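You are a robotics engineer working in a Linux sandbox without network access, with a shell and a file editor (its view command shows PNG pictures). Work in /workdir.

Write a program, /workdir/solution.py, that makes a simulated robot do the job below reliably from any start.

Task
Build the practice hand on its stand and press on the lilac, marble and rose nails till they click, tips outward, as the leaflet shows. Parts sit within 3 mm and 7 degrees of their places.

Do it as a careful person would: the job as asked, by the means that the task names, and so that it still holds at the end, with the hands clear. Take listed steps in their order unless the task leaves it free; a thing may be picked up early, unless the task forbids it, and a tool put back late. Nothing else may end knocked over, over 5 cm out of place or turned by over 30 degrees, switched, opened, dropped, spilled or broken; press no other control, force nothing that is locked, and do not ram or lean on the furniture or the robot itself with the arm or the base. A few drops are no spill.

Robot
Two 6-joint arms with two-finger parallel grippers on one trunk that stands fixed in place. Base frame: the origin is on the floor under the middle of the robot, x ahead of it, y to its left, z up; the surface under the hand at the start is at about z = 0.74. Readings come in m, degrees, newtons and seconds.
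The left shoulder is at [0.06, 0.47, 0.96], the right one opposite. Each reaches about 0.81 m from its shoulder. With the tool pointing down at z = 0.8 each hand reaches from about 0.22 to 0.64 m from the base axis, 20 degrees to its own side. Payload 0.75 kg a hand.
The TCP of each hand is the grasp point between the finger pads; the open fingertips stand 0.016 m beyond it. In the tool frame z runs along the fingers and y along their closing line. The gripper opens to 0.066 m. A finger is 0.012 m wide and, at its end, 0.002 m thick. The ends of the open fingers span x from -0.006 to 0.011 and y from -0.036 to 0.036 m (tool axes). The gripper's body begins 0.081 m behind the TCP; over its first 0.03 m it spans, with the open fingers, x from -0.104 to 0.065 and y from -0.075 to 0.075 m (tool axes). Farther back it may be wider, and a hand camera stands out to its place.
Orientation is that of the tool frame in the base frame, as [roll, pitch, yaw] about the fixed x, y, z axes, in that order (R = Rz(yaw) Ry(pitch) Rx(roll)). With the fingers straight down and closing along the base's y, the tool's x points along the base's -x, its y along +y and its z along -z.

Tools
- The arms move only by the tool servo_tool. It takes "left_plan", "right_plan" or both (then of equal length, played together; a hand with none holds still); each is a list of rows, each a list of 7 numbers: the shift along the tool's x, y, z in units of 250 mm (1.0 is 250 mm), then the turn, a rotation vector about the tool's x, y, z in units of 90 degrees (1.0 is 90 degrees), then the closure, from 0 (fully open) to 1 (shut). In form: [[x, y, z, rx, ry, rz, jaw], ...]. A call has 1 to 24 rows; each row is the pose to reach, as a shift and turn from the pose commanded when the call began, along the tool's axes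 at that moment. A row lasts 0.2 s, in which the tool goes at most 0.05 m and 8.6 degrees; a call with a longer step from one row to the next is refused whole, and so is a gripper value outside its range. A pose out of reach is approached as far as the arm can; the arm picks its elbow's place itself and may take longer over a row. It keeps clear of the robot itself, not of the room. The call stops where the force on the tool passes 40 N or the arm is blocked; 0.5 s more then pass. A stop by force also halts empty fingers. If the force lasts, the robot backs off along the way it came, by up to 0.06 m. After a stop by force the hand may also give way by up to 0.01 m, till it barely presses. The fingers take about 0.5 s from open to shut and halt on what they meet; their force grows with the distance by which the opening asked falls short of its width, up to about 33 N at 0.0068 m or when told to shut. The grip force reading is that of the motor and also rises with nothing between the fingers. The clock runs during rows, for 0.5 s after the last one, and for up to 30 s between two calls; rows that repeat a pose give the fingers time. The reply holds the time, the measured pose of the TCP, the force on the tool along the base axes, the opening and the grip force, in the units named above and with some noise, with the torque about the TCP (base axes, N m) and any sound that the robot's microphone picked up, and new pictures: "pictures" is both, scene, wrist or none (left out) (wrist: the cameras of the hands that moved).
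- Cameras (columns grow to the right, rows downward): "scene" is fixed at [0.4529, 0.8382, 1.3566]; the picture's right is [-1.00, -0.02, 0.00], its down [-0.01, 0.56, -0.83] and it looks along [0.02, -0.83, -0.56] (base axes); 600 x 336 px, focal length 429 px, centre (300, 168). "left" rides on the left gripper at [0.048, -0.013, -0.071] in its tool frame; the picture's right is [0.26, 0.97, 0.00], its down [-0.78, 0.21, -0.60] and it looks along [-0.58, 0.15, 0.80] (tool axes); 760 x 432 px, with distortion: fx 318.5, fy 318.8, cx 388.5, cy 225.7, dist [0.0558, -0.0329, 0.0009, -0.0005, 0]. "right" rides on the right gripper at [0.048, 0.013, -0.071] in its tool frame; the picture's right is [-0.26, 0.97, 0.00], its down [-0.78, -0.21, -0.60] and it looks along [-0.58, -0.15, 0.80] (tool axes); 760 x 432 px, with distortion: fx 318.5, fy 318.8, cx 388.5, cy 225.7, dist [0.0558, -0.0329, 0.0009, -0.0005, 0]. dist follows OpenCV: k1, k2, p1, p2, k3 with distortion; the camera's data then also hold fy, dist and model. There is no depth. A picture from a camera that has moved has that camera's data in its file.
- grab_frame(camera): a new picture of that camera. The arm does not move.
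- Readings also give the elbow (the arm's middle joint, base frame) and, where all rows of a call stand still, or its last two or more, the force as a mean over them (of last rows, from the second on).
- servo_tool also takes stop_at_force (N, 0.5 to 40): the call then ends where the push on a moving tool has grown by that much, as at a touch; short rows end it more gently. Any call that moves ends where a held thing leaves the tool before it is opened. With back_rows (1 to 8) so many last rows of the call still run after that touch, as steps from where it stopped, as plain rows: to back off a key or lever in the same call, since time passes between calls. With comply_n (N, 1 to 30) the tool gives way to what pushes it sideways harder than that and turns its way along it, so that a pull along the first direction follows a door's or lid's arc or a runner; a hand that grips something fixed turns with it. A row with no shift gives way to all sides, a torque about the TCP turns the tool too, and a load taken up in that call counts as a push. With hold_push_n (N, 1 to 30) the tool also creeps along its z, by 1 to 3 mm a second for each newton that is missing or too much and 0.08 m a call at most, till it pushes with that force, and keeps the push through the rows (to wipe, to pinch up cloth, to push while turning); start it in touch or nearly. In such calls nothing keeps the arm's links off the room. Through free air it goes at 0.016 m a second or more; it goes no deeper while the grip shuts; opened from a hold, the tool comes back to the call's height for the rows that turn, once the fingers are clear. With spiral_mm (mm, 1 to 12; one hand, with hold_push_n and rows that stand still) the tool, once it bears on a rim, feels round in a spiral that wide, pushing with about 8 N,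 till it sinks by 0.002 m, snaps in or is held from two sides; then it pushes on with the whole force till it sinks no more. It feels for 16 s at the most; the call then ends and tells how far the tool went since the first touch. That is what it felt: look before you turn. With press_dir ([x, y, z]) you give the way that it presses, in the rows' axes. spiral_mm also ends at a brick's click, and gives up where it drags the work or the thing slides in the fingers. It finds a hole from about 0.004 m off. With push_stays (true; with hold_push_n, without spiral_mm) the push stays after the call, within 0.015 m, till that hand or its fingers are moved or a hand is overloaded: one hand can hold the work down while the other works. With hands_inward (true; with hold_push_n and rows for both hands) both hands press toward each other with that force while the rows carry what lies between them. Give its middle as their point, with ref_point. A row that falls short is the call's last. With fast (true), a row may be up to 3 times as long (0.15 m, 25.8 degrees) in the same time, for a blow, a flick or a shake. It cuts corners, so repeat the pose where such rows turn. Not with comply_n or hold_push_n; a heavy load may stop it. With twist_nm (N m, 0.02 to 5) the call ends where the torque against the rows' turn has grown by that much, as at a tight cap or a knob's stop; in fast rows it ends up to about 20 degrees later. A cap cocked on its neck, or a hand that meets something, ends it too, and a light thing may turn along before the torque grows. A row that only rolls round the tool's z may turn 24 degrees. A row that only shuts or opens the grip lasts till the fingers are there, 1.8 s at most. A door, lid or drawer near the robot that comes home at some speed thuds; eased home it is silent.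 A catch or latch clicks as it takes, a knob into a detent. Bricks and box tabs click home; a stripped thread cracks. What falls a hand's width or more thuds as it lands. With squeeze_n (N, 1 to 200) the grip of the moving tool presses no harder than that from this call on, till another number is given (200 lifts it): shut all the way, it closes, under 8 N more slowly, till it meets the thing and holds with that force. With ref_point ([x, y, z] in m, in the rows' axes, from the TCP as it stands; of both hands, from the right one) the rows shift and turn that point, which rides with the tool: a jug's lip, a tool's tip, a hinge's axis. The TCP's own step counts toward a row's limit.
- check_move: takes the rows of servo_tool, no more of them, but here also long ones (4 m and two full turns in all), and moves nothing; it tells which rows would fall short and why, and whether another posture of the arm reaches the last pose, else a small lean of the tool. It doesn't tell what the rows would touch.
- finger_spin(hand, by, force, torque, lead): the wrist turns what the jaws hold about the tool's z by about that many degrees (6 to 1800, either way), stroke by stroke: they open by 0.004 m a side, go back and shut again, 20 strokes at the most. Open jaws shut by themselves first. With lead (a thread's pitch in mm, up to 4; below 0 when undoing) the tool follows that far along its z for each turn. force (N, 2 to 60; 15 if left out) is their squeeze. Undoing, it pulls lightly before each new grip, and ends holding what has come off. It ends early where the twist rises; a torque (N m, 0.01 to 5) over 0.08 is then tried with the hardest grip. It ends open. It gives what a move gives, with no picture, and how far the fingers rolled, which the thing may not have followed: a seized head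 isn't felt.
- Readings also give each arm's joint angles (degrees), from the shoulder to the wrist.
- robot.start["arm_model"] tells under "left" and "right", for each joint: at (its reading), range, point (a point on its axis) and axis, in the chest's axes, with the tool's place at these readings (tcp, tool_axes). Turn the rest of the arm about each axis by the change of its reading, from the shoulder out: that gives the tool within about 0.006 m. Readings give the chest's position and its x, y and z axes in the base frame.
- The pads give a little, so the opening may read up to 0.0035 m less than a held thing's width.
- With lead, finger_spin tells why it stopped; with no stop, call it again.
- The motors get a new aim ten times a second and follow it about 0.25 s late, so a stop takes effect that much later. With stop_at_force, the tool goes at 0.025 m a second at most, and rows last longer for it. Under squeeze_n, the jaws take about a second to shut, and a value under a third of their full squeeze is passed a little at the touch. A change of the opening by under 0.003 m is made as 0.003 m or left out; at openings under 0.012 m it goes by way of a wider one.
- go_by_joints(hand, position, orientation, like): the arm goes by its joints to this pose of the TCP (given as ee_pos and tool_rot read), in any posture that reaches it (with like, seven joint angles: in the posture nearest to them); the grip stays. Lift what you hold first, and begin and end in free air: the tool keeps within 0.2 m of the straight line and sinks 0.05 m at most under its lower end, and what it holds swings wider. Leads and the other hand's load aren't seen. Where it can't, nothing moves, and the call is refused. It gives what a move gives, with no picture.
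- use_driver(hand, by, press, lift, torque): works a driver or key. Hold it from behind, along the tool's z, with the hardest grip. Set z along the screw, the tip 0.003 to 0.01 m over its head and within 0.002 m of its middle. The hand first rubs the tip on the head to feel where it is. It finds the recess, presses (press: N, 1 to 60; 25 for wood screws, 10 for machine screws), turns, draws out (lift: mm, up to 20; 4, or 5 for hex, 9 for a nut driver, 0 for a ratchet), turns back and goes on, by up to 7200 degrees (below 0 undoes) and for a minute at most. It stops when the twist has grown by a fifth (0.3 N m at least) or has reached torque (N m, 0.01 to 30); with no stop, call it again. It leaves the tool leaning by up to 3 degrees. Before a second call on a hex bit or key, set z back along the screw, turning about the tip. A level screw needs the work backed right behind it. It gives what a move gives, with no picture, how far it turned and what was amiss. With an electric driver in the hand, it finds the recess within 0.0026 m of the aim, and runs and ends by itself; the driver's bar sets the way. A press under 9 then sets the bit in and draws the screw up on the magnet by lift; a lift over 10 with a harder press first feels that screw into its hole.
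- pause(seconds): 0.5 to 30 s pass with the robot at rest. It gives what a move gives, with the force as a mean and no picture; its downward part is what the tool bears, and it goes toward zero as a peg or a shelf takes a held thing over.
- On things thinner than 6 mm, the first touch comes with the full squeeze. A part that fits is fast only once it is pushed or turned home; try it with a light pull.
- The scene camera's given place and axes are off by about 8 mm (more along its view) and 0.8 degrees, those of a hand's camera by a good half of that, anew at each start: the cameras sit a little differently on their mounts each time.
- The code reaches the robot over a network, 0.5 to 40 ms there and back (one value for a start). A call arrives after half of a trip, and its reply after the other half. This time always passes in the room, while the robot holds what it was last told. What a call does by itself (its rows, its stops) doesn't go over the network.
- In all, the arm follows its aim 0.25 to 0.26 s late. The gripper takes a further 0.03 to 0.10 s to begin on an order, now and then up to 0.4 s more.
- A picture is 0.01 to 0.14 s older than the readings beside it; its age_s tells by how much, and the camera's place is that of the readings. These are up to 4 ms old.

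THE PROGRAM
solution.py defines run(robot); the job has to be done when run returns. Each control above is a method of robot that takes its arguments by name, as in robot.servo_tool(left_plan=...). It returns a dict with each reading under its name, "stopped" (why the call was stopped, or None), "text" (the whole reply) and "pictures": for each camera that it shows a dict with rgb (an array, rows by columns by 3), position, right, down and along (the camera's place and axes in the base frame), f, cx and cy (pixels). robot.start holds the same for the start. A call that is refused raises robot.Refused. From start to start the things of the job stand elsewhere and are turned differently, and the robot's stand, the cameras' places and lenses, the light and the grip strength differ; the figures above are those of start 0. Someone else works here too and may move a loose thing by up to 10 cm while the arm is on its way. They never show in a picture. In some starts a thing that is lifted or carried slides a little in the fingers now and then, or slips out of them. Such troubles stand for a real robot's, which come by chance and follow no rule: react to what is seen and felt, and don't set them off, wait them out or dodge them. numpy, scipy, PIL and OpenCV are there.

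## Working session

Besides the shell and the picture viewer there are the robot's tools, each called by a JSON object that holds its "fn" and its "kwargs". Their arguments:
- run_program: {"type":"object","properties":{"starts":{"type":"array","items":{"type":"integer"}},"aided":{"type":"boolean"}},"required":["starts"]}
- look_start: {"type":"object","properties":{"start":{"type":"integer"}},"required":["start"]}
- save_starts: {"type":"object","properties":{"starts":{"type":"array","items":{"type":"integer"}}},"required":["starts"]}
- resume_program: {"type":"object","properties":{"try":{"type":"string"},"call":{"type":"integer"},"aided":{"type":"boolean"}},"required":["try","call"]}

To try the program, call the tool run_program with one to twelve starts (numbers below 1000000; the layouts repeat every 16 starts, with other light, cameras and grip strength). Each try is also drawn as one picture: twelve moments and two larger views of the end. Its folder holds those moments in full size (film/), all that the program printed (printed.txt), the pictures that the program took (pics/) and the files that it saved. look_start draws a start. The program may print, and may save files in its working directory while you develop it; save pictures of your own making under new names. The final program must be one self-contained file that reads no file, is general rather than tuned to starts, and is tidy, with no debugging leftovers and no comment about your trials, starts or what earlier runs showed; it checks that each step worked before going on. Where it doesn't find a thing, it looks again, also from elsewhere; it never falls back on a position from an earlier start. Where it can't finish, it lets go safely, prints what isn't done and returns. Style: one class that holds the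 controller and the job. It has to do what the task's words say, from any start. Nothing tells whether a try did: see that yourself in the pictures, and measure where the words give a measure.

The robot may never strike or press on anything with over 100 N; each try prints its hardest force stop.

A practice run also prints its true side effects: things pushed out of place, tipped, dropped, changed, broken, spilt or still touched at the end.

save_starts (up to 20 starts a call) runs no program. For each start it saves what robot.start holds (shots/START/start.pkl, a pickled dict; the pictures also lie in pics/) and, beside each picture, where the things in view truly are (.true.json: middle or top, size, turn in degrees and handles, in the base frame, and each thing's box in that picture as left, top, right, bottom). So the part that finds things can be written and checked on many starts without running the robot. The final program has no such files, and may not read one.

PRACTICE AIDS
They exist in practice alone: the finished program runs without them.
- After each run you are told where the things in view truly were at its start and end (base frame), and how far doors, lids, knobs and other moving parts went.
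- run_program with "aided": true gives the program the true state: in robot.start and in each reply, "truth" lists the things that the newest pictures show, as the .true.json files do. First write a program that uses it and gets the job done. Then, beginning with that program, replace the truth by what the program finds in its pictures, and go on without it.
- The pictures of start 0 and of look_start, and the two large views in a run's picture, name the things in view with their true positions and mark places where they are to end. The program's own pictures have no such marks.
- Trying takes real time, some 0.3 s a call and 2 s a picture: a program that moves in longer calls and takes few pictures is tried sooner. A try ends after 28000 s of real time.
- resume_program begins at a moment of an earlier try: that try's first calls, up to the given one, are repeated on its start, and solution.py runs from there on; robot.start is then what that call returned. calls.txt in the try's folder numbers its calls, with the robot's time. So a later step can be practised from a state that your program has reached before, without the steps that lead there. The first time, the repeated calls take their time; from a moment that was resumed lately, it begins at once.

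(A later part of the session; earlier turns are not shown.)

```bash
cd /workdir && cat src/f_plan.py
```

```text
    # ------------------------------------------------------------ planning

    def other(self, arm):
        return self.left if arm is self.right else self.right

    def room(self, points, obstacles):
        """Least distance (mm) of points from the obstacles."""
        least = 0.1
        for body, T in obstacles:
            near = points[norm(points - apply(T, body.centre), axis=1) < body.radius + 0.02]
            if len(near):
                least = min(least, distance_to(body, apply(inv(T), near)))
        return least / MM

    def jaw_room(self, tool, width, obstacles):
        """The room for jaws so wide, which may come down on a board."""
        jaws = apply(tool, jaw_points(width))
        return self.room(jaws, [(body, T) for body, T in obstacles if BOARD not in body.tones or body.centre[2] > jaws[:, 2].min()])

    def obstacles(self, but=None):
        """Body and pose of all known things, but for one and what is on it."""
        ignored = [but, *self.family(but)] if but else []
        return self.fixtures + [(POST_WITH_NAIL if self.on_post(thing) else thing.kind.body, self.where(thing))
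                                for thing in self.known() if not any(thing is one for one in ignored)]

    def stretch(self, arm, wrists):
        """How awkward places of the wrist are to reach."""
        reach = norm(wrists - arm.points[1], axis=-1)
        return np.where((reach > REACH) | (reach < 0.2), np.inf, (np.maximum(reach - 0.54, 0) / 0.02) ** 2)

    def strain(self, arm, tool, width, obstacles, own=(), depth=0):
        """How awkward a tool pose is, with jaws so wide and a command so deep; infinite if out of reach or blocked."""
        stretch = self.stretch(arm, apply(tool, WRIST))
        if np.isinf(stretch):
            return np.inf
        housing, jaw_room = apply(tool, HOUSING), self.jaw_room(tool, width, obstacles)
        housing_room = min(self.room(housing, [*obstacles, *own]), (housing[:, 2].min() - TABLE) / MM - 4)
        q = self.joints_for(arm, tool) if housing_room > 2 and jaw_room > -1.5 else None
        platform_room = -1 if q is None else (apply(above(self.chain(arm, q)[0], -depth), HOUSING)[:, ::2] - PLATFORM).max(1).min() / MM
        if platform_room < 0:
            return np.inf
        into_leaflet = housing[:, 0] - max(0.55 if self.leaflet is None else self.leaflet[0], tool[0, 3] + 0.02) - 0.4 * (housing[:, 2] - TABLE)
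        margins = np.minimum(q - arm.limits[:, 0], arm.limits[:, 1] - q) / DEG
        lacks = np.r_[(20 - housing_room) / 6, 2 - jaw_room, (16 - platform_room) / 6, into_leaflet.max() / 0.01,
                      (20 - margins) / 10, (30 - q[4] / DEG) / 10]
        return stretch + np.sum(np.maximum(lacks, 0) ** 2)

    def strains(self, thing, grips, T):
        """The strain for each arm and grip on a thing at a pose."""
        obstacles, body, width = self.obstacles(thing), thing.kind.body, min(thing.kind.width + 6, 66)
        return np.array([[self.strain(arm, T @ grip.T, width, obstacles, [(body, T)]) for grip in grips] for arm in self.arms])

    def cheapest(self, costs, grips):
        k, g = np.unravel_index(costs.argmin(), costs.shape)
        return Bag(cost=costs[k, g], arm=self.arms[k], grip=grips[g], hold=grips[g].T, put=None, then=None)

    def seat_of(self, step):
        """Where a part belongs, also before what it goes on is there."""
        return (self.where(step.on.thing) if step.on.done else self.seat_of(step.on)) @ step.seat

    def fitting_costs(self, step, thing):
        """For each arm and grip, how awkward it is to fit the part with it."""
        seat, grips = self.seat_of(step), thing.kind.grips
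        costs = np.array([np.inf if grip.askew else grip.cost + grip.crowding for grip in grips]) + self.strains(thing, grips, seat)
        wrists = np.array([apply(seat @ shift(*step.fit.way[0]) @ grip.T, WRIST) for grip in grips])
        return np.where([np.isinf(self.stretch(arm, wrists)) for arm in self.arms], np.inf, costs)

    def taking_costs(self, thing, grips, side=np.eye(4)):
        """For each arm and grip, how awkward it is to take a thing with it; grips that have failed cost more."""
        failures = [[self.shunned[arm.name, id(grip)] for grip in grips] for arm in self.arms]
        return self.strains(thing, grips, self.where(thing) @ side) + 3 * np.array(failures)

    def plan(self, step, thing):
        """The arm and grip to take a part with; put is where the tool sets it down if that grip cannot fit it."""
        T, grips, give = self.where(thing), thing.kind.grips, self.fitting_costs(step, thing)
        again = give + (thing.kind.group == 'nail') * slant_costs(grips)
        if thing.kind.group in END_GRIPS and T[2, 2] < 0.6:
            return self.plan_turnover(thing, give)
        if thing.kind.group == 'nail' and T[2, 2] < 0:
            return self.plan_flip(thing, again)
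        take = self.taking_costs(thing, grips) + self.lies_flat(thing) * slant_costs(grips)
        best = self.cheapest(take + give, grips)
        if self.engaged(step, thing):
            best.hold = shift(z=2 * (thing.kind.group == 'nail')) @ best.hold
        elif best.cost > RELAY_COST + 3:
            best = min(best, self.plan_relay(thing, (grips, take + [grip.cost for grip in grips]), (grips, again)), key=COST)
        return best

    def plan_turnover(self, thing, give):
        """For a part that has rolled over: one hand takes it by its end and offers it to the other in the air."""
        T, grips, ends = self.where(thing), thing.kind.grips, END_GRIPS[thing.kind.group]
        side = turned(thing.kind.body, spin('y', -90 * round(np.arctan2(-T[2, 0], T[2, 2]) / (90 * DEG))))
        take = self.taking_costs(thing, ends, side) + [end.cost for end in ends]
        give = np.minimum(give, 2 * RELAY_COST) + [np.inf if grip.askew else grip.cost for grip in grips]
        firsts, seconds = np.array([side @ end.T @ TIP for end in ends]), np.array([grip.T @ TIP for grip in grips])
        angles = np.arccos(np.clip(firsts[:, :3, 2] @ seconds[:, :3, 2].T, -1, 1)) / DEG
        apart = (cdist(firsts[:, :3, 3], seconds[:, :3, 3]) > 0.023) & (np.abs(angles - 110) < 55)
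        bounds = take[:, :, None] + give[::-1, None] + np.where(apart, ((angles - 90) / 12) ** 2, np.inf)
        best = Bag(cost=np.inf)
        for k, i, j in zip(*np.unravel_index(np.argsort(bounds, None)[:600], bounds.shape)):
            if bounds[k, i, j] >= best.cost - 1:
                break
            arm, taker, hold = self.arms[k], self.arms[1 - k], side @ ends[i].T
            for air in self.meeting_poses(arm, firsts[i], seconds[j]):
                cost = bounds[k, i, j]
                for mm, width in (0, thing.kind.width + 6), (38, 66):
                    if cost < best.cost:
                        cost += self.strain(taker, air @ shift(z=mm) @ grips[j].T, width, [(OTHER_HAND, air @ hold)])
                if cost < best.cost:
                    cost += self.strain(arm, air @ hold, thing.kind.width, [])
                if cost < best.cost:
                    best = Bag(cost=cost, arm=arm, grip=ends[i], hold=hold, put=None, air=air,
                               then=Bag(arm=taker, grip=grips[j], hold=grips[j].T))
        return best

    def meeting_poses(self, arm, first, second):
        """Poses of a part at which this arm's fingertips and the other's, given in its frame, come to it from their own sides."""
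        a, b = first[:3, 2], second[:3, 2]
        y, z = (b - a) * arm.side / norm(b - a), -(a + b) / norm(a + b)
        between = inv(pose((first + second)[:3, 3] / 2, np.c_[np.cross(y, z), y, z]))
        return [pose((x, y, 0.89)) @ spin('z', yaw) @ between for x, y, yaw in product((0.32, 0.39), (-0.05, 0.05), (0, 30, -30))]

    def plan_flip(self, thing, give):
        """For a nail on its back: flips it over if it can well be taken for that, or else moves it to where it can."""
        grips, take = thing.kind.grips, self.taking_costs(thing, [FLIP_TAKE], ON_ITS_BACK)
        for margin in (0.03, 0.015) if take.min() < 15 else ():
            plan = self.plan_relay(thing, (FLIP_ENDS, take + [end.cost for end in FLIP_ENDS]), (grips, give), margin)
            if np.isfinite(plan.cost):
                plan.grip = FLIP_TAKE
                break
        else:
            take = self.taking_costs(thing, grips, ON_ITS_BACK) + [grip.cost for grip in grips] + slant_costs(grips) / 4
            plan = self.plan_relay(thing, (grips, take), ([FLIP_TAKE], np.zeros((2, 1))), 0.02)
        if np.isfinite(plan.cost):
            plan.hold = ON_ITS_BACK @ plan.grip.T
        return plan

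    def free_places(self, thing, margin):
        """Poses at which a part would lie on a flat spot with so much empty room around it."""
        grid, body = 0.004, thing.kind.body
        xs, ys = np.arange(self.table_edge + 0.012, self.leaflet[0], grid), np.arange(-0.3, 0.4, grid)
        floor = np.stack(np.broadcast_arrays(xs[:, None], ys, TABLE), -1)
        eye = np.array([0.4, 0, 20.0])
        others = [(own, inv(pose(eye)) @ T) for own, T in self.obstacles(thing)]
        heights = np.maximum((1 - first_met(others, floor.reshape(-1, 3) - eye)[0]) * (eye[2] - TABLE), 0).reshape(floor.shape[:2])
        heights = np.pad(heights, 1, constant_values=1)
        low, high = body.points.min(0) - margin, body.points.max(0) + margin
        footprint = box(np.linspace(low[0], high[0], 12), np.linspace(low[1], high[1], 16), (0,))
        places = []
        for x, y, yaw in product(xs[::4], ys[::6], range(0, 360, 30)):
            T = pose((x, y, TABLE)) @ spin('z', yaw) @ pose(-body.centre * (1, 1, 0))
            cells = np.clip(np.round((apply(T, footprint)[:, :2] - (xs[0], ys[0])) / grid).astype(int) + 1, 0, np.array(heights.shape) - 1)
            under = heights[cells[:, 0], cells[:, 1]]
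            if under.max() < 0.012 and np.ptp(under) < 0.0015:
                places.append(above(T, (under.max() - body.points[:, 2].min()) / MM))
        return np.array(places).reshape(-1, 4, 4)

    def plan_relay(self, thing, first, second, margin=0.012):
        """Finds a place to set a part down with one of the first grips and take it with one of the second.

        Each comes as the grips and their costs for either arm.
        """
        places, obstacles, width = self.free_places(thing, margin), self.obstacles(thing), min(thing.kind.width + 10, 66)
        legs = []
        for grips, costs in first, second:
            wrists = np.einsum('pij,gj->pgi', places[:, :3, :3], [apply(grip.T, WRIST) for grip in grips]) + places[:, None, :3, 3]
            rough = np.stack([self.stretch(arm, wrists) for arm in self.arms], 1) + costs
            legs.append((rough.reshape(len(places), costs.size), costs, grips))
        best = Bag(cost=np.inf)
        detour = 3 * norm(places[:, :3, 3] - self.where(thing)[:3, 3], axis=1)
        bounds = RELAY_COST + detour + sum(rough.min(1) for rough, _, _ in legs)
        for p in np.argsort(bounds)[:300]:
            if bounds[p] >= best.cost - 1:
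                break
            choices = []
            for rough, costs, grips in legs:
                options = [np.unravel_index(i, costs.shape) for i in np.argsort(rough[p])[:4]]
                choices.append(min((costs[k, g] + self.strain(self.arms[k], places[p] @ grips[g].T, width, obstacles), k, g) for k, g in options))
            cost, k, g = choices[0]
            cost += choices[1][0] + detour[p] + RELAY_COST
            if cost < best.cost:
                grip = first[0][g]
                best = Bag(cost=cost, arm=self.arms[k], grip=grip, hold=grip.T, put=places[p] @ grip.T, then=None)
        return best

    def plan_hold(self, arm, finger, busy):
        """A pose in which shut jaws hold the palm down near a finger, clear of the other hand at its poses."""
        palm = self.steps['palm'].thing
        T, obstacles = self.where(palm), self.obstacles(palm) + self.family_shapes(palm) + [(OTHER_HAND, tool) for tool in busy]
        costs = [hold.cost + norm((hold.T @ TIP - finger.T)[:2, 3]) / 0.015 for hold in PALM_HOLDS]
        bounds = costs + self.stretch(arm, np.array([apply(T @ hold.T, WRIST) for hold in PALM_HOLDS]))
        best = Bag(cost=np.inf)
        for k in np.argsort(bounds):
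            if bounds[k] >= best.cost - 1:
                break
            cost = 0
            for mm in (0, 30):
                if cost < best.cost:
                    tool = above(T @ PALM_HOLDS[k].T, mm)
                    cost = max(cost, costs[k] + self.strain(arm, tool, 0, obstacles, [(PALM.body, T)], PRESS_DEPTH))
            if cost < best.cost:
                best = Bag(cost=cost, T=PALM_HOLDS[k].T)
        return best

    def plan_press(self, nail):
        """The arm and the turn of its tool to press a nail with, and where the other hand holds the palm."""
        T, options = self.where(nail), []
        for arm, press in product(self.arms, NAIL_PRESSES):
            tool = self.pressing_pose(nail, T @ press.T)
            change = norm(to_twist(inv(self.tool(arm)) @ tool) / spread(200, 30))
            cost = press.cost + press.crowding + min(change, 2) + 3 * self.shunned[arm.name, id(press)]
            options.append(Bag(cost=cost + self.strain(arm, tool, 0, self.obstacles(nail.parent), depth=PRESS_DEPTH), arm=arm, press=press, tool=tool))
        best = Bag(cost=np.inf)
        for option in sorted(options, key=COST)[:20]:
            if option.cost + 6 < best.cost:
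                option.hold = self.plan_hold(self.other(option.arm), nail.parent, [above(option.tool, mm) for mm in (0, 20)])
                option.cost += option.hold.cost
                best = min(best, option, key=COST)
        return best

    def pressing_pose(self, nail, turn):
        """The pose, turned like this, in which shut jaws touch a nail's top."""
        return pose(apply(self.where(nail), NAIL_TOP) - turn[:3, :3] @ lowest_corner(turn), turn[:3, :3])

    def family_shapes(self, thing):
        return [(member.kind.body, self.where(member)) for member in self.family(thing)]

    def best_stand_shift(self):
        """How far to pull the stand so that the arms reach the work on it, the palm's seat with the arm that can fetch the palm."""
        T, obstacles, palm = self.where(self.stand), self.obstacles(self.stand), self.steps['palm']
        take = self.taking_costs(self.find(PALM)[0], PALM.grips)
        take = np.minimum(take, np.minimum(take.min(1, keepdims=True), RELAY_COST) + RELAY_COST)
        jobs = [(step, step.kind.grips, take * 2 if step is palm else 0) for step in self.work() if not step.done]
        jobs += [(palm, PALM_HOLDS, np.array(barred)) for barred in ([[0], [np.inf]], [[np.inf], [0]])]
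        jobs = [(np.array([apply(self.seat_of(step) @ grip.T, WRIST) for grip in grips]),
                 np.array([np.inf if grip.askew else grip.cost for grip in grips]) + extra) for step, grips, extra in jobs]
        plate = apply(T, box(np.linspace(-90, 90, 19), np.linspace(-100, 100, 21), (3,)) * MM)

        def cost(move):
            effort = sum(min(60, np.min([self.stretch(arm, wrists + move) for arm in self.arms] + costs)) for wrists, costs in jobs)
            overlap = max(0, -min(self.room(plate + move * share, obstacles) for share in (0.3, 0.6, 1)))
            strip = ((plate + move)[:, 0].min() - self.table_edge) / MM
            return effort + 3 * overlap + max(0, -strip) + np.clip(80 - strip, 0, 40) / 2 + (3 + norm(move) / 0.012) * move.any()

        return min((np.array([x, y, 0]) * MM for x in range(0, -181, -15) for y in (0, 10, -10, 20, -20, 35, -35, 50, -50)), key=cost)

    def vantage(self, arm, target, distance, yaw):
        """A pose from which the camera looks down at the target, at about this heading, or None."""
        best = np.inf, None
        for turn, pitch in product((0, 25, -25, 50, -50), (-20, -5, 10, 25)):
            T = self.aim_camera(arm, spin('z', yaw + turn) @ spin('y', -pitch) @ DOWN, target, distance)
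            cost = (turn / 40) ** 2 + ((pitch + 15) / 25) ** 2
            if cost < best[0]:
                best = min(best, (cost + self.strain(arm, T, 66, []), T), key=lambda option: option[0])
        return best[1]

    def low_vantage(self, thing):
        """The arm and a pose from which its camera sees a thing closely and from low down."""
        options = []
        for arm, yaw, lean in product(self.arms, range(0, 360, 30), (42, 30, 18)):
            T = self.aim_camera(arm, spin('z', yaw) @ spin('y', -lean) @ DOWN, self.middle(thing), 0.12)
            T = above(T, max(0, TABLE + 0.025 - apply(T, jaw_points(66))[:, 2].min()) / MM)
            options.append(Bag(cost=self.strain(arm, T, 66, self.obstacles()) + (42 - lean) / 3, arm=arm, tool=T))
        return min(options, key=COST)

    def aim_camera(self, arm, turn, target, distance):
        """The pose with this turn from which the camera shows the target clear of the jaws."""
        sight = np.array([-0.42, 0.1 * arm.side, 0.9])
        return pose(target - turn[:3, :3] @ (sight / norm(sight) * distance + arm.mount[:3, 3]), turn[:3, :3])
```

```bash
cd /workdir && cat src/g_handle.py
```

```text
    # ------------------------------------------------------------ handling

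    def travel(self, arm, goal):
        """Takes the hand and its load to a pose, no higher over the things on the way than is safe."""
        start, ends = self.tool(arm), (arm.q, self.joints_for(arm, goal))
        if ends[1] is None:
            raise Setback('out of reach')
        points = np.vstack([HOUSING, jaw_points(arm.width)[::3]])
        if arm.load:
            points = np.vstack([points, apply(arm.load.T, arm.load.kind.body.points)])
        obstacles = self.obstacles(arm.load)
        way = [start] + [self.true_chain(arm, q)[0] for q in self.straight(arm, *ends, 12)]
        lowest = np.array([apply(T, points)[:, 2].min() for T in way])
        for height in TABLE + np.arange(30, 130, 10) * MM:
            raised = [above(T, max(height - low, 0) / MM) for T, low in zip(way, lowest)]
            if all(self.room(apply(T, points), obstacles) > 12 for T in raised):
                break
        path = [arm.q]
        for T in [*raised[:-1:3], raised[-1], goal]:
            q = self.joints_for(arm, T, path[-1])
            if q is not None and np.abs(q - path[-1]).max() > 0.05 * DEG:
                path += self.straight(arm, path[-1], q, 30)
        self.drive(arm, path[1:] + [ends[1]])

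    def rise(self, arm, mm):
        """Lifts the hand straight up, or draws it back if it cannot reach that."""
        T = self.tool(arm)
        for goal in above(T, mm), above(T, mm / 2) @ shift(z=-mm / 2), T @ shift(z=-mm):
            if self.joints_for(arm, goal, arm.q) is not None:
                return self.move(arm, goal, 8)

    def park(self, arm):
        goal = pose((0.31, 0.36 * arm.side, 0.95)) @ DOWN
        if norm(self.tool(arm)[:3, 3] - goal[:3, 3]) > 0.05:
            self.travel(arm, goal)

    def inspect(self, target, distance, yaw=0, arm=None):
        """Looks down at a place, with the given arm or the nearer one."""
        nearer = self.left if target[1] > 0 else self.right
        for arm in [arm] if arm else (nearer, self.other(nearer)):
            goal = self.vantage(arm, np.array([*target[:2], TABLE + 0.01]), distance, -arm.side * yaw)
            if goal is not None:
                self.park(self.other(arm))
                if not arm.load:
                    self.set_jaws(arm, 66)
                self.travel(arm, goal)
                return self.look(arm)

    def examine(self, thing):
        """Finds out whether a stray nail or cradle bar has come to lie on its back."""
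        is_nail = thing.kind.group == 'nail'
        shows_underside = shows_nail_underside if is_nail else shows_cradle_underside
        upside_down = False
        for yaw in (0, 70, -50):
            view = self.inspect(self.middle(thing), 0.17 if is_nail else 0.2, yaw)
            if thing.T is None:
                return
            if view and thing.seen:
                upside_down |= shows_underside(view, inv(self.trace_camera(view.arm)[0]) @ self.where(thing))
        if upside_down != (thing.T[2, 2] < 0):
            self.declare(thing, thing.T @ (ON_ITS_BACK if is_nail else turned(thing.kind.body, DOWN)), thing.kind.doubt / 2)
        if is_nail:
            self.find_height(thing, ON_ITS_BACK if upside_down else np.eye(4))
        if thing.T is not None:
            thing.last = None

    def find_height(self, nail, side):
        """Finds out how high a stray nail lies, which shows only from low down."""
        T, spot, play = nail.T, self.low_vantage(nail), spread((2, 2, 1.5), (1, 1, 4))
        if np.isfinite(spot.cost) and T[2, 3] < TABLE + 0.03:
            self.park(self.other(spot.arm))
            self.set_jaws(spot.arm, 66)
            self.travel(spot.arm, spot.tool)
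            view, flat = self.snap(spot.arm), pose([*T[:2, 3], TABLE]) @ spin('z', np.arctan2(-T[0, 1], T[1, 1]) / DEG) @ side
            best = max((self.try_pose(view, nail, nail.kind, above(flat, height), play) for height in range(-2, 23, 4)), key=SCORE)
            if best.score > 0.5:
                self.declare(nail, best.T, play)
                self.observe(view)

    def identify(self, finger):
        """Tells which of the loose fingers this is by its length and girth, which only close looks from above show."""
        loose = [thing for thing in self.things if thing.kind.group == 'finger' and thing.parent is None]
        kinds, scores = {thing.kind.name: thing.kind for thing in loose}, Counter()
        for yaw in (0, 70, -50) if len(kinds) > 1 else ():
            view = self.inspect(self.middle(finger), 0.2, yaw)
            if finger.T is None:
                return
            if view and finger.shown > 0.85:
                scores.update({name: max(map(SCORE, self.try_variants(view, finger, kind))) for name, kind in kinds.items()})
                (_, best), (_, second) = scores.most_common(2)
                if best > second + 0.08:
                    break
        kind = kinds[scores.most_common(1)[0][0]] if scores else finger.kind
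        if kind is not finger.kind:
            rival = min((thing for thing in loose if thing.kind is kind), key=self.trust_in)
            for thing, new in (rival, finger.kind), (finger, kind):
                if thing.T is not None:
                    self.declare(thing, thing.T @ pose(thing.kind.body.centre - new.body.centre), new.doubt / 2)
                thing.kind, thing.trust = new, 0
        finger.trust = 1

    def opening(self, tool, thing):
        """The widest that the jaws should open around a thing without touching its neighbours."""
        widths = np.minimum(thing.kind.width + np.array([9, 6] if self.lies_flat(thing) else [14, 11, 8, 6]), 66)
        return next((width for width in widths if self.jaw_room(tool, width, self.obstacles(thing)) > 1.5), widths[-1])

    def confirm(self, thing, expected):
        """Makes sure that the last look showed a thing about where it was expected."""
        if thing.T is not None and not thing.seen and thing.shown > 0.25:
            self.lose(thing)
        if thing.T is None or np.any(np.abs(to_twist(inv(expected) @ self.where(thing))) > spread(9, 12)):
            raise Setback(f'the {thing.kind.name} is not where it was')
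        if thing.parent is None and thing is not self.stand:
            self.rest(thing)

    def reach_for(self, thing, plan, aloft):
        """Brings the open jaws around a thing, looking at it twice on the way."""
        arm, expected = plan.arm, self.where(thing)
        up = expected[:3, 2] if aloft else np.array([0, 0, 1])

        def over(mm):
            return pose(up * mm * MM) @ self.where(thing) @ plan.hold

        self.set_jaws(arm, 66)
        hover = self.aim_camera(arm, over(0), self.middle(thing), 0.155 + thing.kind.body.radius / 3)
        self.travel(arm, hover if self.joints_for(arm, hover) is not None else over(50))
        self.loosen(thing, spread((2, 2, 0.5), (1, 1, 3)))
        view = self.look(arm)
        if thing.T is not None and thing.parent is None and thing is not self.stand:
            self.reconsider(view, thing)
        self.confirm(thing, expected)
        height = next((mm for mm in (22, 30, 38) if self.room(apply(over(mm), jaw_points(66)), self.obstacles()) > 6), 46)
        self.move(arm, over(38 if aloft else height), 10)
        self.look(arm)
        self.confirm(thing, expected)
        self.set_jaws(arm, 45 if plan.grip.askew else self.opening(over(0), thing))
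        self.settle(arm, over(height - 6), within=(1, 1, 1.5 if aloft else 3))
        if self.lies_flat(thing):
            # the pads have to rest on the surface to get low enough
            self.move(arm, over(5), 5)
            self.look(arm)
            self.confirm(thing, expected)
            self.settle(arm, over(4), TIP[:3, 3], (0.8, 0.8, 0.8), tries=6)
            self.bear_down(arm, over(0), 7)
            self.relax(arm)
        else:
            self.move(arm, over(2), 5)
            self.settle(arm, over(0), TIP[:3, 3], (0.8, 0.8, 0.7), tries=6)

    def lies_flat(self, thing):
        return thing.kind.group == 'nail' and self.middle(thing)[2] < TABLE + 0.016

    def on_post(self, thing):
        return thing.kind.group == 'nail' and thing.parent is None and 0.016 < self.middle(thing)[2] - TABLE < 0.026

    def grasp(self, thing, plan):
        """Takes hold of a thing on the table or in the other hand."""
        arm, aloft = plan.arm, self.other(plan.arm).load is thing
        if not aloft:
            self.park(self.other(arm))
        self.shunned[arm.name, id(plan.grip)] += 1
        self.reach_for(thing, plan, aloft)
        self.set_jaws(arm, 0)
        if not (arm.width > 8 and (plan.grip.askew or thing is self.stand or abs(arm.width + 1 - thing.kind.width) < 3 + thing.kind.width / 15)):
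            self.set_jaws(arm, arm.width + 25)
            if self.lies_flat(thing):
                self.lose(thing)
            raise Setback(f'the jaws did not close on the {thing.kind.name} as they should')
        self.shunned[arm.name, id(plan.grip)] -= 1
        if self.on_post(thing):
            self.fixtures.append((POST, self.where(thing)))
        self.hand_over(thing, arm)
        arm.load, pads = thing, inv(thing.T) @ TIP
        self.loosen(thing, spread((0.7, 2, 0.7), (4, 1.5, 4)), pads)
        if not plan.grip.askew:
            # the pads centre a part and square it up
            A, noise = np.zeros((3, len(self.doubt))), np.diag([0.6 * MM, 1.5 * DEG, 1.5 * DEG]) ** 2
            A[:, thing.slots] = adjoint(inv(pads))[1::2]
            self.correct(A, inv(noise), solve(noise, to_twist(inv(plan.hold @ TIP) @ pads)[1::2]), 0)

    def draw_out(self, arm):
        """Draws a held nail out sideways from under what would be in the way of lifting it."""
        T, obstacles = self.tool(arm), self.obstacles(arm.load)
        points = apply(T, np.vstack([apply(arm.load.T, arm.load.kind.body.points), jaw_points(arm.width)]))

        def cost(slide):
            way = [shift(*slide / 2, 3)] + [shift(*slide, mm) for mm in range(3, 40, 6)]
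            return norm(slide) / 12 - min(0, *(self.room(apply(at, points), obstacles) for at in way))

        slide = min((mm * spin('z', yaw)[:2, 0] for mm in (0, 8, 16, 24) for yaw in range(0, 360, 30)), key=cost)
        if slide.any():
            self.move(arm, shift(*slide, 2) @ T, 4)

    def pass_over(self, thing, plan):
        """Offers the held part to the other hand; puts it back if that does not take it."""
        giver, taker, origin = plan.arm, plan.then.arm, self.tool(plan.arm)
        try:
            self.rise(giver, 30)
            self.travel(giver, plan.air @ plan.hold)
            self.look(giver)
            self.grasp(thing, plan.then)
        except Setback:
            self.draw_back(taker)
            if giver.load:
                self.put_down(giver, origin)
            raise
        self.release(giver, giver.width + 14)
        self.draw_back(giver)

    def draw_back(self, arm):
        self.move(arm, self.tool(arm) @ shift(z=-45), 8)
        self.park(arm)

    def reconsider(self, view, thing):
        """Tries whether a close picture shows a thing turned otherwise."""
        own, *rivals = self.try_variants(view, thing, thing.kind)
        best = max(rivals, key=SCORE)
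        if best.score > max(own.score + 0.04, 0.5):
            self.lose(thing)
            self.adopt(best)

    def let_go(self, arm, parent=None, rise=35):
        thing = arm.load
        self.relax(arm)
        width = 66 if thing is self.stand else max(self.opening(self.tool(arm), thing), arm.width + 7)
        self.hand_over(thing, parent)
        if thing.kind.group == 'nail':
            # the pads guide it as it falls
            self.release(arm, arm.width + 4)
            self.set_jaws(arm, width)
        else:
            # around a finger, wider jaws could wedge between the cradle bar's dividers
            self.release(arm, thing.kind.width + 4.2 if thing.kind.group == 'finger' else width)
        self.rise(arm, rise)
        self.set_jaws(arm, 66)

    def put_down(self, arm, tool):
        """Sets the held part down with the tool at this pose and finds out how it lies."""
        thing = arm.load
        self.travel(arm, above(tool, 12))
        self.settle(arm, above(tool, 8), within=(3, 3, 1.5), tries=3)
        low = max(0.5, (apply(tool @ thing.T, thing.kind.body.points)[:, 2].min() - apply(tool, jaw_points(arm.width))[:, 2].min()) / MM + PAD_BEYOND_TIP)
        self.move(arm, above(tool, low + 0.5), 4)
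        self.settle(arm, above(tool, low), TIP[:3, 3], (3, 3, 1), tries=3)
        if thing.kind.group == 'nail':
            self.bear_down(arm, tool, 6)
        self.let_go(arm)
        self.lose(thing)
        self.inspect(thing.last, 0.19, 30, arm)

    def set_aside(self, arm, step=None):
        """Puts a part down that cannot be fitted as it is held."""
        thing = arm.load
        take = np.array([[0 if one is arm else np.inf] for one in self.arms])
        give = np.minimum(self.fitting_costs(step, thing), 50) if step else np.zeros((2, len(thing.kind.grips)))
        plan = self.plan_relay(thing, ([Bag(T=inv(thing.T))], take), (thing.kind.grips, give))
        if np.isinf(plan.cost):
            low = apply(self.where(thing), thing.kind.body.points)
            drop = next(mm for mm in range(400) if self.room(low - (0, 0, mm * MM), self.obstacles(thing)) < 3 or low[:, 2].min() - mm * MM < TABLE)
            plan.put = above(self.tool(arm), -drop)
        self.put_down(arm, plan.put)
```

```bash
cd /workdir && cat src/h_job.py src/z_run.py
```

```text
    # ------------------------------------------------------------ the job

    def work(self):
        return list(self.steps.values())[1:]

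    def survey(self):
        """Looks over the table from several sides with each hand, which also calibrates the arms."""
        views = []
        for arm in self.arms:
            self.calibrate_camera(self.view_of(arm, self.robot.start['pictures'][arm.name]))
        self.park(self.left)
        for tour, arm in enumerate((self.right, self.left, self.right)):
            if tour == 2 and len(self.known()) >= len(self.things) - 1:
                break
            for x, y, distance, yaw, pitch in SURVEY:
                self.set_jaws(arm, 66 if yaw else 20)
                turn = spin('z', yaw * arm.side) @ spin('y', -pitch) @ DOWN
                self.travel(arm, self.aim_camera(arm, turn, (x, y * arm.side, TABLE), distance))
                views.append(self.snap(arm))
                self.calibrate_camera(views[-1])
                self.observe(views[-1])
                self.discover(views[-1])
            self.park(arm)
        for thing in self.known()[::-1]:
            if thing is not self.stand:
                self.rest(thing)
        self.map_table(views)

    def find(self, kind):
        """The loose things of a kind; looks for a lost one where it was last, and if none is known all over the table."""
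        def found():
            return [thing for thing in self.known() if thing.kind is kind and not any(step.thing is thing and step.done for step in self.work())]

        def lost():
            return [thing.last for thing in self.things if thing.kind is kind and thing.T is None and thing.last is not None]

        places = list(product((0.33, 0.46, 0.58), (0.04, -0.12, -0.26, -0.4, 0.2, 0.36)))
        for last in lost():
            places.sort(key=lambda place: norm(place - last[:2]))
            for distance, yaw in (0.26, 0), (0.22, 80), (0.22, -60):
                if lost():
                    self.inspect(last, distance, yaw)
        for thing in self.things:
            if not found() and kind.group == thing.kind.group == 'finger' and thing.parent is None and 0 <= self.trust_in(thing) < 1:
                self.identify(thing)
        for yaw, place in product((10, 80), places):
            if not found():
                self.inspect(place, 0.26, yaw)
        if not found():
            raise LookupError(f'no {kind.name} is to be seen')
        return found()

    def place_stand(self):
        """Pulls the stand nearer by its key if the work on it would be hard to reach."""
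        self.find(STAND)
        move = self.best_stand_shift()
        if move.any():
            T = self.where(self.stand)
            costs = sum(self.strains(self.stand, STAND.grips, at) for at in (T, pose(move) @ T)) + [grip.cost for grip in STAND.grips]
            plan = self.cheapest(costs, STAND.grips)
            if np.isfinite(plan.cost):
                self.grasp(self.stand, plan)
                self.move(plan.arm, pose(move * (1 + 0.005 / norm(move))) @ self.tool(plan.arm), 5)
                self.let_go(plan.arm)
                self.declare(self.stand, pose([*self.stand.T[:2, 3], TABLE]) @ spin('z', heading(self.stand.T)), FLAT / 2)
                self.review(plan.arm)

    def misfit(self, step, thing):
        """A part's shift (mm) and turn (degrees) from its seat."""
        return to_twist(inv(self.seat_of(step)) @ self.where(thing)) / spread(1, 1)

    def engaged(self, step, thing):
        """Whether a finger has its peg in its socket, or a nail lies on its finger."""
        off = self.misfit(step, thing)
        if step.kind.group == 'nail':
            return norm(off[:2]) < 8 and off[2] < 3
        return step.kind.group == 'finger' and -step.fit.depth + 2 < off[1] < 5 and norm(off[[0, 2]]) < 5 and norm(off[3:]) < 15

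    def choose(self, step):
        """The loose part to use for a step, once it is clear what it is and how it lies, and the plan for taking it."""
        for _ in range(6):
            things = self.find(step.kind)
            engaged = [thing for thing in things if self.engaged(step, thing)]
            strays = [thing for thing in things if step.kind.group in ('nail', 'cradle') and thing.last is not None]
            if strays:
                self.examine(strays[0])
                continue
            thing, plan = min(((thing, self.plan(step, thing)) for thing in engaged or things), key=lambda option: option[1].cost)
            if step.kind.group != 'finger' or engaged or thing.trust == 1:
                return thing, plan
            self.identify(thing)
        raise Setback(f'the {step.kind.name} cannot be made out')

    def fetch(self, step):
        """Takes the part for a step in a grip that can fit it, by way of a free spot if need be."""
        for _ in range(4):
            thing, plan = self.choose(step)
            if np.isinf(plan.cost):
                self.lose(thing)
                raise Setback(f'the {thing.kind.name} cannot be gripped as it lies')
            low = self.lies_flat(thing)
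            self.grasp(thing, plan)
            if low:
                self.draw_out(plan.arm)
            if plan.then:
                self.pass_over(thing, plan)
                return plan.then.arm
            if plan.put is None:
                return plan.arm
            self.put_down(plan.arm, plan.put)
        raise Setback(f'the {step.kind.name} does not come to lie as it should')

    def station(self, step, arm, offset):
        """The tool pose that has the held part this far (mm) from its seat."""
        return self.seat_of(step) @ shift(*offset) @ inv(arm.load.T)

    def align(self, step, arm, offset, across, along, tries):
        """Brings the engaging point of the held part to a station, to so many millimetres across and along its way."""
        return self.settle(arm, self.station(step, arm, offset), apply(arm.load.T, np.array(step.fit.point) * MM),
                           np.where(step.fit.out, along, across), self.seat_of(step)[:3, :3], tries)

    def watch(self, arm, play=0.0):
        """Looks at the held part and the stand, which may have slid by so many millimetres."""
        self.loosen(self.stand, spread((play, play, 0), (0, 0, play / 2)))
        self.look(arm)
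        if not any(thing.seen for thing in (self.stand, *self.family(self.stand))):
            raise Setback('the stand is not where it was')
        if arm.load.seen is False and arm.load.shown > 0.27:
            raise Setback(f'the {arm.load.kind.name} is not in the jaws as it was')

    def present(self, step, arm):
        """Carries the held part to the last station before its seat."""
        self.rise(arm, 15)
        self.look(arm)
        if np.isinf(self.strain(arm, self.station(step, arm, step.fit.way[1]), arm.width, self.obstacles(arm.load))):
            self.set_aside(arm, step)
            raise Setback(f'the {step.kind.name} cannot be fitted as it lies in the jaws')
        for finger in self.family(self.stand):
            if finger.kind.group == 'finger':
                self.loosen(finger, FINGER_PLAY, shift(y=8))
        seen = False
        for go, offset, play in zip((self.travel, self.move), step.fit.way, (1, 0)):
            go(arm, self.station(step, arm, offset))
            self.watch(arm, play)
            seen = seen or step.on.thing.seen
        if step.kind.group == 'nail' and not seen:
            raise Setback(f'the {step.on.name} is not where it was')

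    def gap(self, step, thing):
        """How far (mm) a part still has to go along its way."""
        off = self.misfit(step, thing)
        return (off[:3] + np.cross(off[3:] * DEG, step.fit.point)) @ step.fit.out

    def enter(self, step, arm):
        """Feels the held part into the mouth of its seat."""
        out, depth = step.fit.out, step.fit.depth
        for a, b in ((0, 0), (0, 0), (0, 1), (1, 0)) if step.failures % 2 == 0 else ((0, 0), (0, 0), (0, -1), (-1, 0)):
            aside = 1.1 * np.array([a, b * abs(out[2]), b * abs(out[1])])
            aside[2] += self.align(step, arm, out * (depth + 2) + aside, 0.5, 1, 10) * (1 - out[2])
            self.move(arm, self.station(step, arm, out * (depth - 2.5) + aside), 3)
            self.align(step, arm, out * (depth - 2.5) + aside, 0.6, 2, 3)
            self.move(arm, self.station(step, arm, out * (depth - 8)), 3)
            self.watch(arm, 2.5)
            if self.gap(step, arm.load) < depth - 4.2:
                return
            self.move(arm, self.station(step, arm, out * (depth + 2)), 3)
            self.watch(arm, 0.5)
        self.move(arm, self.station(step, arm, step.fit.way[1]))
        raise Setback(f'the {step.name} did not go in')

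    def slide_in(self, step, arm):
        """Slides the held cradle bar, palm or finger into its seat."""
        if not self.engaged(step, arm.load):
            self.present(step, arm)
            self.enter(step, arm)
        for _ in range(3):
            self.move(arm, self.station(step, arm, -step.fit.out), 3)
            if step.kind is CRADLE:
                self.bear_down(arm, self.station(step, arm, (0, 0, 0)), 10)
                self.relax(arm)
            self.watch(arm, 1.5)
            if self.gap(step, arm.load) < 1:
                break
        self.let_go(arm, step.on.thing)
        self.loosen(step.thing, spread(1, 2))

    def lay_on(self, step, arm):
        """Lays the held nail on its finger; it is let go only right over the middle, as it would glance off elsewhere."""
        nail, finger = arm.load, step.on.thing
        if self.engaged(step, nail):
            self.rise(arm, 7)
            self.watch(arm, 0.7)
        else:
            self.present(step, arm)
        for round_ in range(6):
            self.align(step, arm, NAIL_RELEASE, np.array([0.45, 0.75, 0]), 1, 8)
            self.loosen(finger, FINGER_PLAY / 2, shift(y=8))
            self.watch(arm)
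            off = self.misfit(step, nail) - np.r_[NAIL_RELEASE, 0, 0, 0]
            if (finger.seen or round_ > 1) and np.all(np.abs(off) < np.array([0.6, 0.85, 1.4, 4, 4, 2.5]) * (1 + round_ / 12)):
                break
        else:
            raise Setback(f'the {step.name} does not come to hang over its finger')
        self.let_go(arm, finger, 15)
        flat = shift(*nail.T[:2, 3] / MM, step.seat[2, 3] / MM + NAIL_PROUD) @ spin('z', heading(nail.T))
        self.declare(nail, flat, spread((1, 1, 0.3), (1, 1, 5)), finger)

    def hold_palm(self, arm, palm, hold):
        """Holds the palm down, as a push on a fingertip would lever it off its key."""
        self.set_jaws(arm, 66)
        self.travel(arm, above(self.where(palm) @ hold, 30))
        self.look(arm)
        self.set_jaws(arm, 0)
        goal = self.where(palm) @ hold
        self.move(arm, above(goal, 3), 5)
        self.settle(arm, above(goal, 1), TIP[:3, 3], (2, 2, 1.5), tries=4)
        self.bear_down(arm, goal, 26)

    def press_on(self, step):
        """Presses on the laid nail with shut jaws till it clicks."""
        nail, plan = step.thing, self.plan_press(step.thing)
        if np.isinf(plan.cost):
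            raise Setback(f'the {step.name} cannot be pressed as the stand is placed')
        arm, helper = plan.arm, self.other(plan.arm)
        self.shunned[arm.name, id(plan.press)] += 1
        if norm(to_twist(inv(self.tool(arm)) @ plan.tool) / spread(30, 8)) > 1:
            self.park(helper)
            self.travel(arm, above(plan.tool, 18))
            self.look(arm)
        self.hold_palm(helper, nail.parent.parent, plan.hold.T)
        self.set_jaws(arm, 0)
        self.move(arm, above(self.pressing_pose(nail, plan.tool), 6))
        self.loosen(self.stand, spread((0.7, 0.7, 0), (0, 0, 0.3)))
        self.look(arm)
        if abs(self.misfit(step, nail)[5]) > 6:
            raise Setback(f'the {step.name} lies askew')
        goal = self.pressing_pose(nail, plan.tool)
        self.settle(arm, above(goal, 1), lowest_corner(goal), (0.7, 0.9, 1), self.where(nail)[:3, :3])
        self.move(arm, above(goal, -2), 3)
        self.bear_down(arm, goal, 36, lambda: self.clicks)
        if self.clicks:
            step.done, nail.T = True, nail.T @ shift(z=-NAIL_PROUD)
        for hand in arm, helper:
            self.rise(hand, 25)
            self.set_jaws(hand, 66)
        self.park(helper)
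        if not self.clicks:
            if step.failures % 2:
                nail.last = self.middle(nail)
                self.undo(step)
            raise Setback(f'the {step.name} did not click')

    def sits(self, step, tolerance=2.5):
        """Whether a part was seen in its seat, as far as the last look showed it."""
        off = self.misfit(step, step.thing)
        return step.thing.seen is not False and norm(off[:3]) < tolerance and norm(off[3:]) < 5

    def install(self, step):
        """Fits a part and makes sure that it sits; a nail that already lies in its place is only pressed on."""
        self.clicks = 0
        if not (step.thing and step.thing.parent is step.on.thing and step.thing.seen and self.sits(step)):
            self.undo(step)
            arm = next((arm for arm in self.arms if arm.load), None)
            if arm is None and not any(later.done for later in self.work()[1:]):
                self.place_stand()
            arm = arm or self.fetch(step)
            step.thing = arm.load
            if step.kind.group == 'nail':
                self.lay_on(step, arm)
            else:
                self.slide_in(step, arm)
            self.loosen(self.stand, spread((1, 1, 0), (0, 0, 0.5)))
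            self.look_at_seat(arm, step)
            if not self.sits(step):
                self.review(arm)
                if not self.sits(step):
                    raise Setback(f'the {step.name} does not sit in its place')
        if step.kind.group == 'nail':
            self.press_on(step)
        step.done = True
        self.trust_seat(step)

    def trust_seat(self, step):
        """Takes in that a part in its seat has little play."""
        A, noise = np.zeros((6, len(self.doubt))), np.diag(step.fit.play ** 2)
        A[:, step.thing.slots] = np.eye(6)
        self.correct(A, inv(noise), solve(noise, to_twist(inv(step.thing.T) @ step.seat)), 0)

    def undo(self, step):
        """Takes a part as loose again."""
        thing, step.thing, step.done = step.thing, None, False
        if thing and thing.parent is step.on.thing:
            self.hand_over(thing, None)
            if thing.seen is False:
                self.lose(thing)

    def review(self, arm=None, yaw=45):
        """Looks at the stand and all that is on it from farther away."""
        if self.stand.T is not None:
            self.loosen(self.stand, FLAT / 3)
            for thing in self.family(self.stand):
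                self.loosen(thing, spread(0.7, 1))
            self.inspect(apply(self.where(self.stand), (0, -0.03, 0)), 0.24, yaw, arm)
            if not any(thing.seen for thing in (self.stand, *self.family(self.stand))):
                self.lose(self.stand)
        self.find(STAND)

    def audit(self, arm=None, yaw=45):
        """Reviews the work; a fitted part that three looks from different sides miss has left its seat."""
        missed = [step for step in self.work() if step.done]
        for turn in (0, -50, 45):
            if missed or not turn:
                self.review(arm, yaw + turn)
                missed = [step for step in missed if not step.thing.seen and (turn or step.thing.seen is False and step.thing.shown > 0.4)]
        for step in missed[::-1]:
            if not (step.kind.group == 'nail' and any(step.on is other for other in missed)):
                self.undo(step)

    def recover(self, step):
        """Gets both hands clear after a setback; keeps a part in the jaws only for a second try."""
        if step.on and step.kind.group == 'nail' and self.clicks:
            step.done = True
        for arm in sorted(self.arms, key=lambda arm: apply(self.tool(arm), TIP[:3, 3])[0]):
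            self.relax(arm)
            if arm.load is self.stand:
                self.let_go(arm)
            elif arm.load and self.engaged(step, arm.load):
                self.let_go(arm)
            elif apply(self.tool(arm), TIP[:3, 3])[2] < TABLE + 0.075:
                self.rise(arm, 30)
        for arm in self.arms:
            if arm.load and (arm.load.seen is False or step.failures % 3 == 0):
                self.park(self.other(arm))
                self.set_aside(arm, step)
        self.audit()

    def next_step(self):
        return next((step for step in self.work() if not step.done), None)

    def attempt(self, step, action):
        """Tries something till it works or another step has become due, up to a limit."""
        due, troubled = self.next_step(), False
        self.shunned.clear()
        while step.failures < 12 and self.reply['t'] < PATIENCE:
            try:
                if troubled:
                    self.recover(step)
                if self.next_step() is due:
                    action()
                return
            except Setback as trouble:
                print(f'{step.name}: {trouble}')
                step.failures += 1
                troubled = True
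        raise LookupError(f'the {step.name} could not be put in place')

    def check(self, tolerance):
        """Looks the finished hand over with each camera; a finger that has crept out by so many millimetres is fitted again."""
        fingers = [step for step in self.work() if step.kind.group == 'finger']
        for step in fingers:
            self.loosen(step.thing, spread((0.3, 2.5, 0.3), 0.5))
        for arm in self.arms:
            self.audit(arm, 20)
        for step in fingers:
            if step.done and step.on.done and not self.sits(step, tolerance):
                self.undo(step)

    def build(self):
        for tolerance in 2.1, 2.6, 3:
            while step := self.next_step():
                self.attempt(step, lambda: self.install(step))
            self.attempt(self.steps['stand'], lambda: self.check(tolerance))
            if not self.next_step():
                break

    def withdraw(self, arm):
        """Lays down what a hand still holds and takes it clear of the work."""
        for _ in range(3):
            try:
                self.relax(arm)
                if arm.load:
                    self.set_aside(arm)
                return self.park(arm)
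            except Setback as trouble:
                print(trouble)

    def run(self):
        try:
            self.attempt(self.steps['stand'], self.survey)
            self.build()
        except LookupError as trouble:
            print(trouble)
        finally:
            for arm in self.arms:
                self.withdraw(arm)
        missing = [step.name for step in self.work() if not step.done]
        print('Not done: ' + ', '.join(missing) if missing else 'The hand is built and all five nails have clicked.')
def run(robot):
    HandBuilder(robot).run()
```

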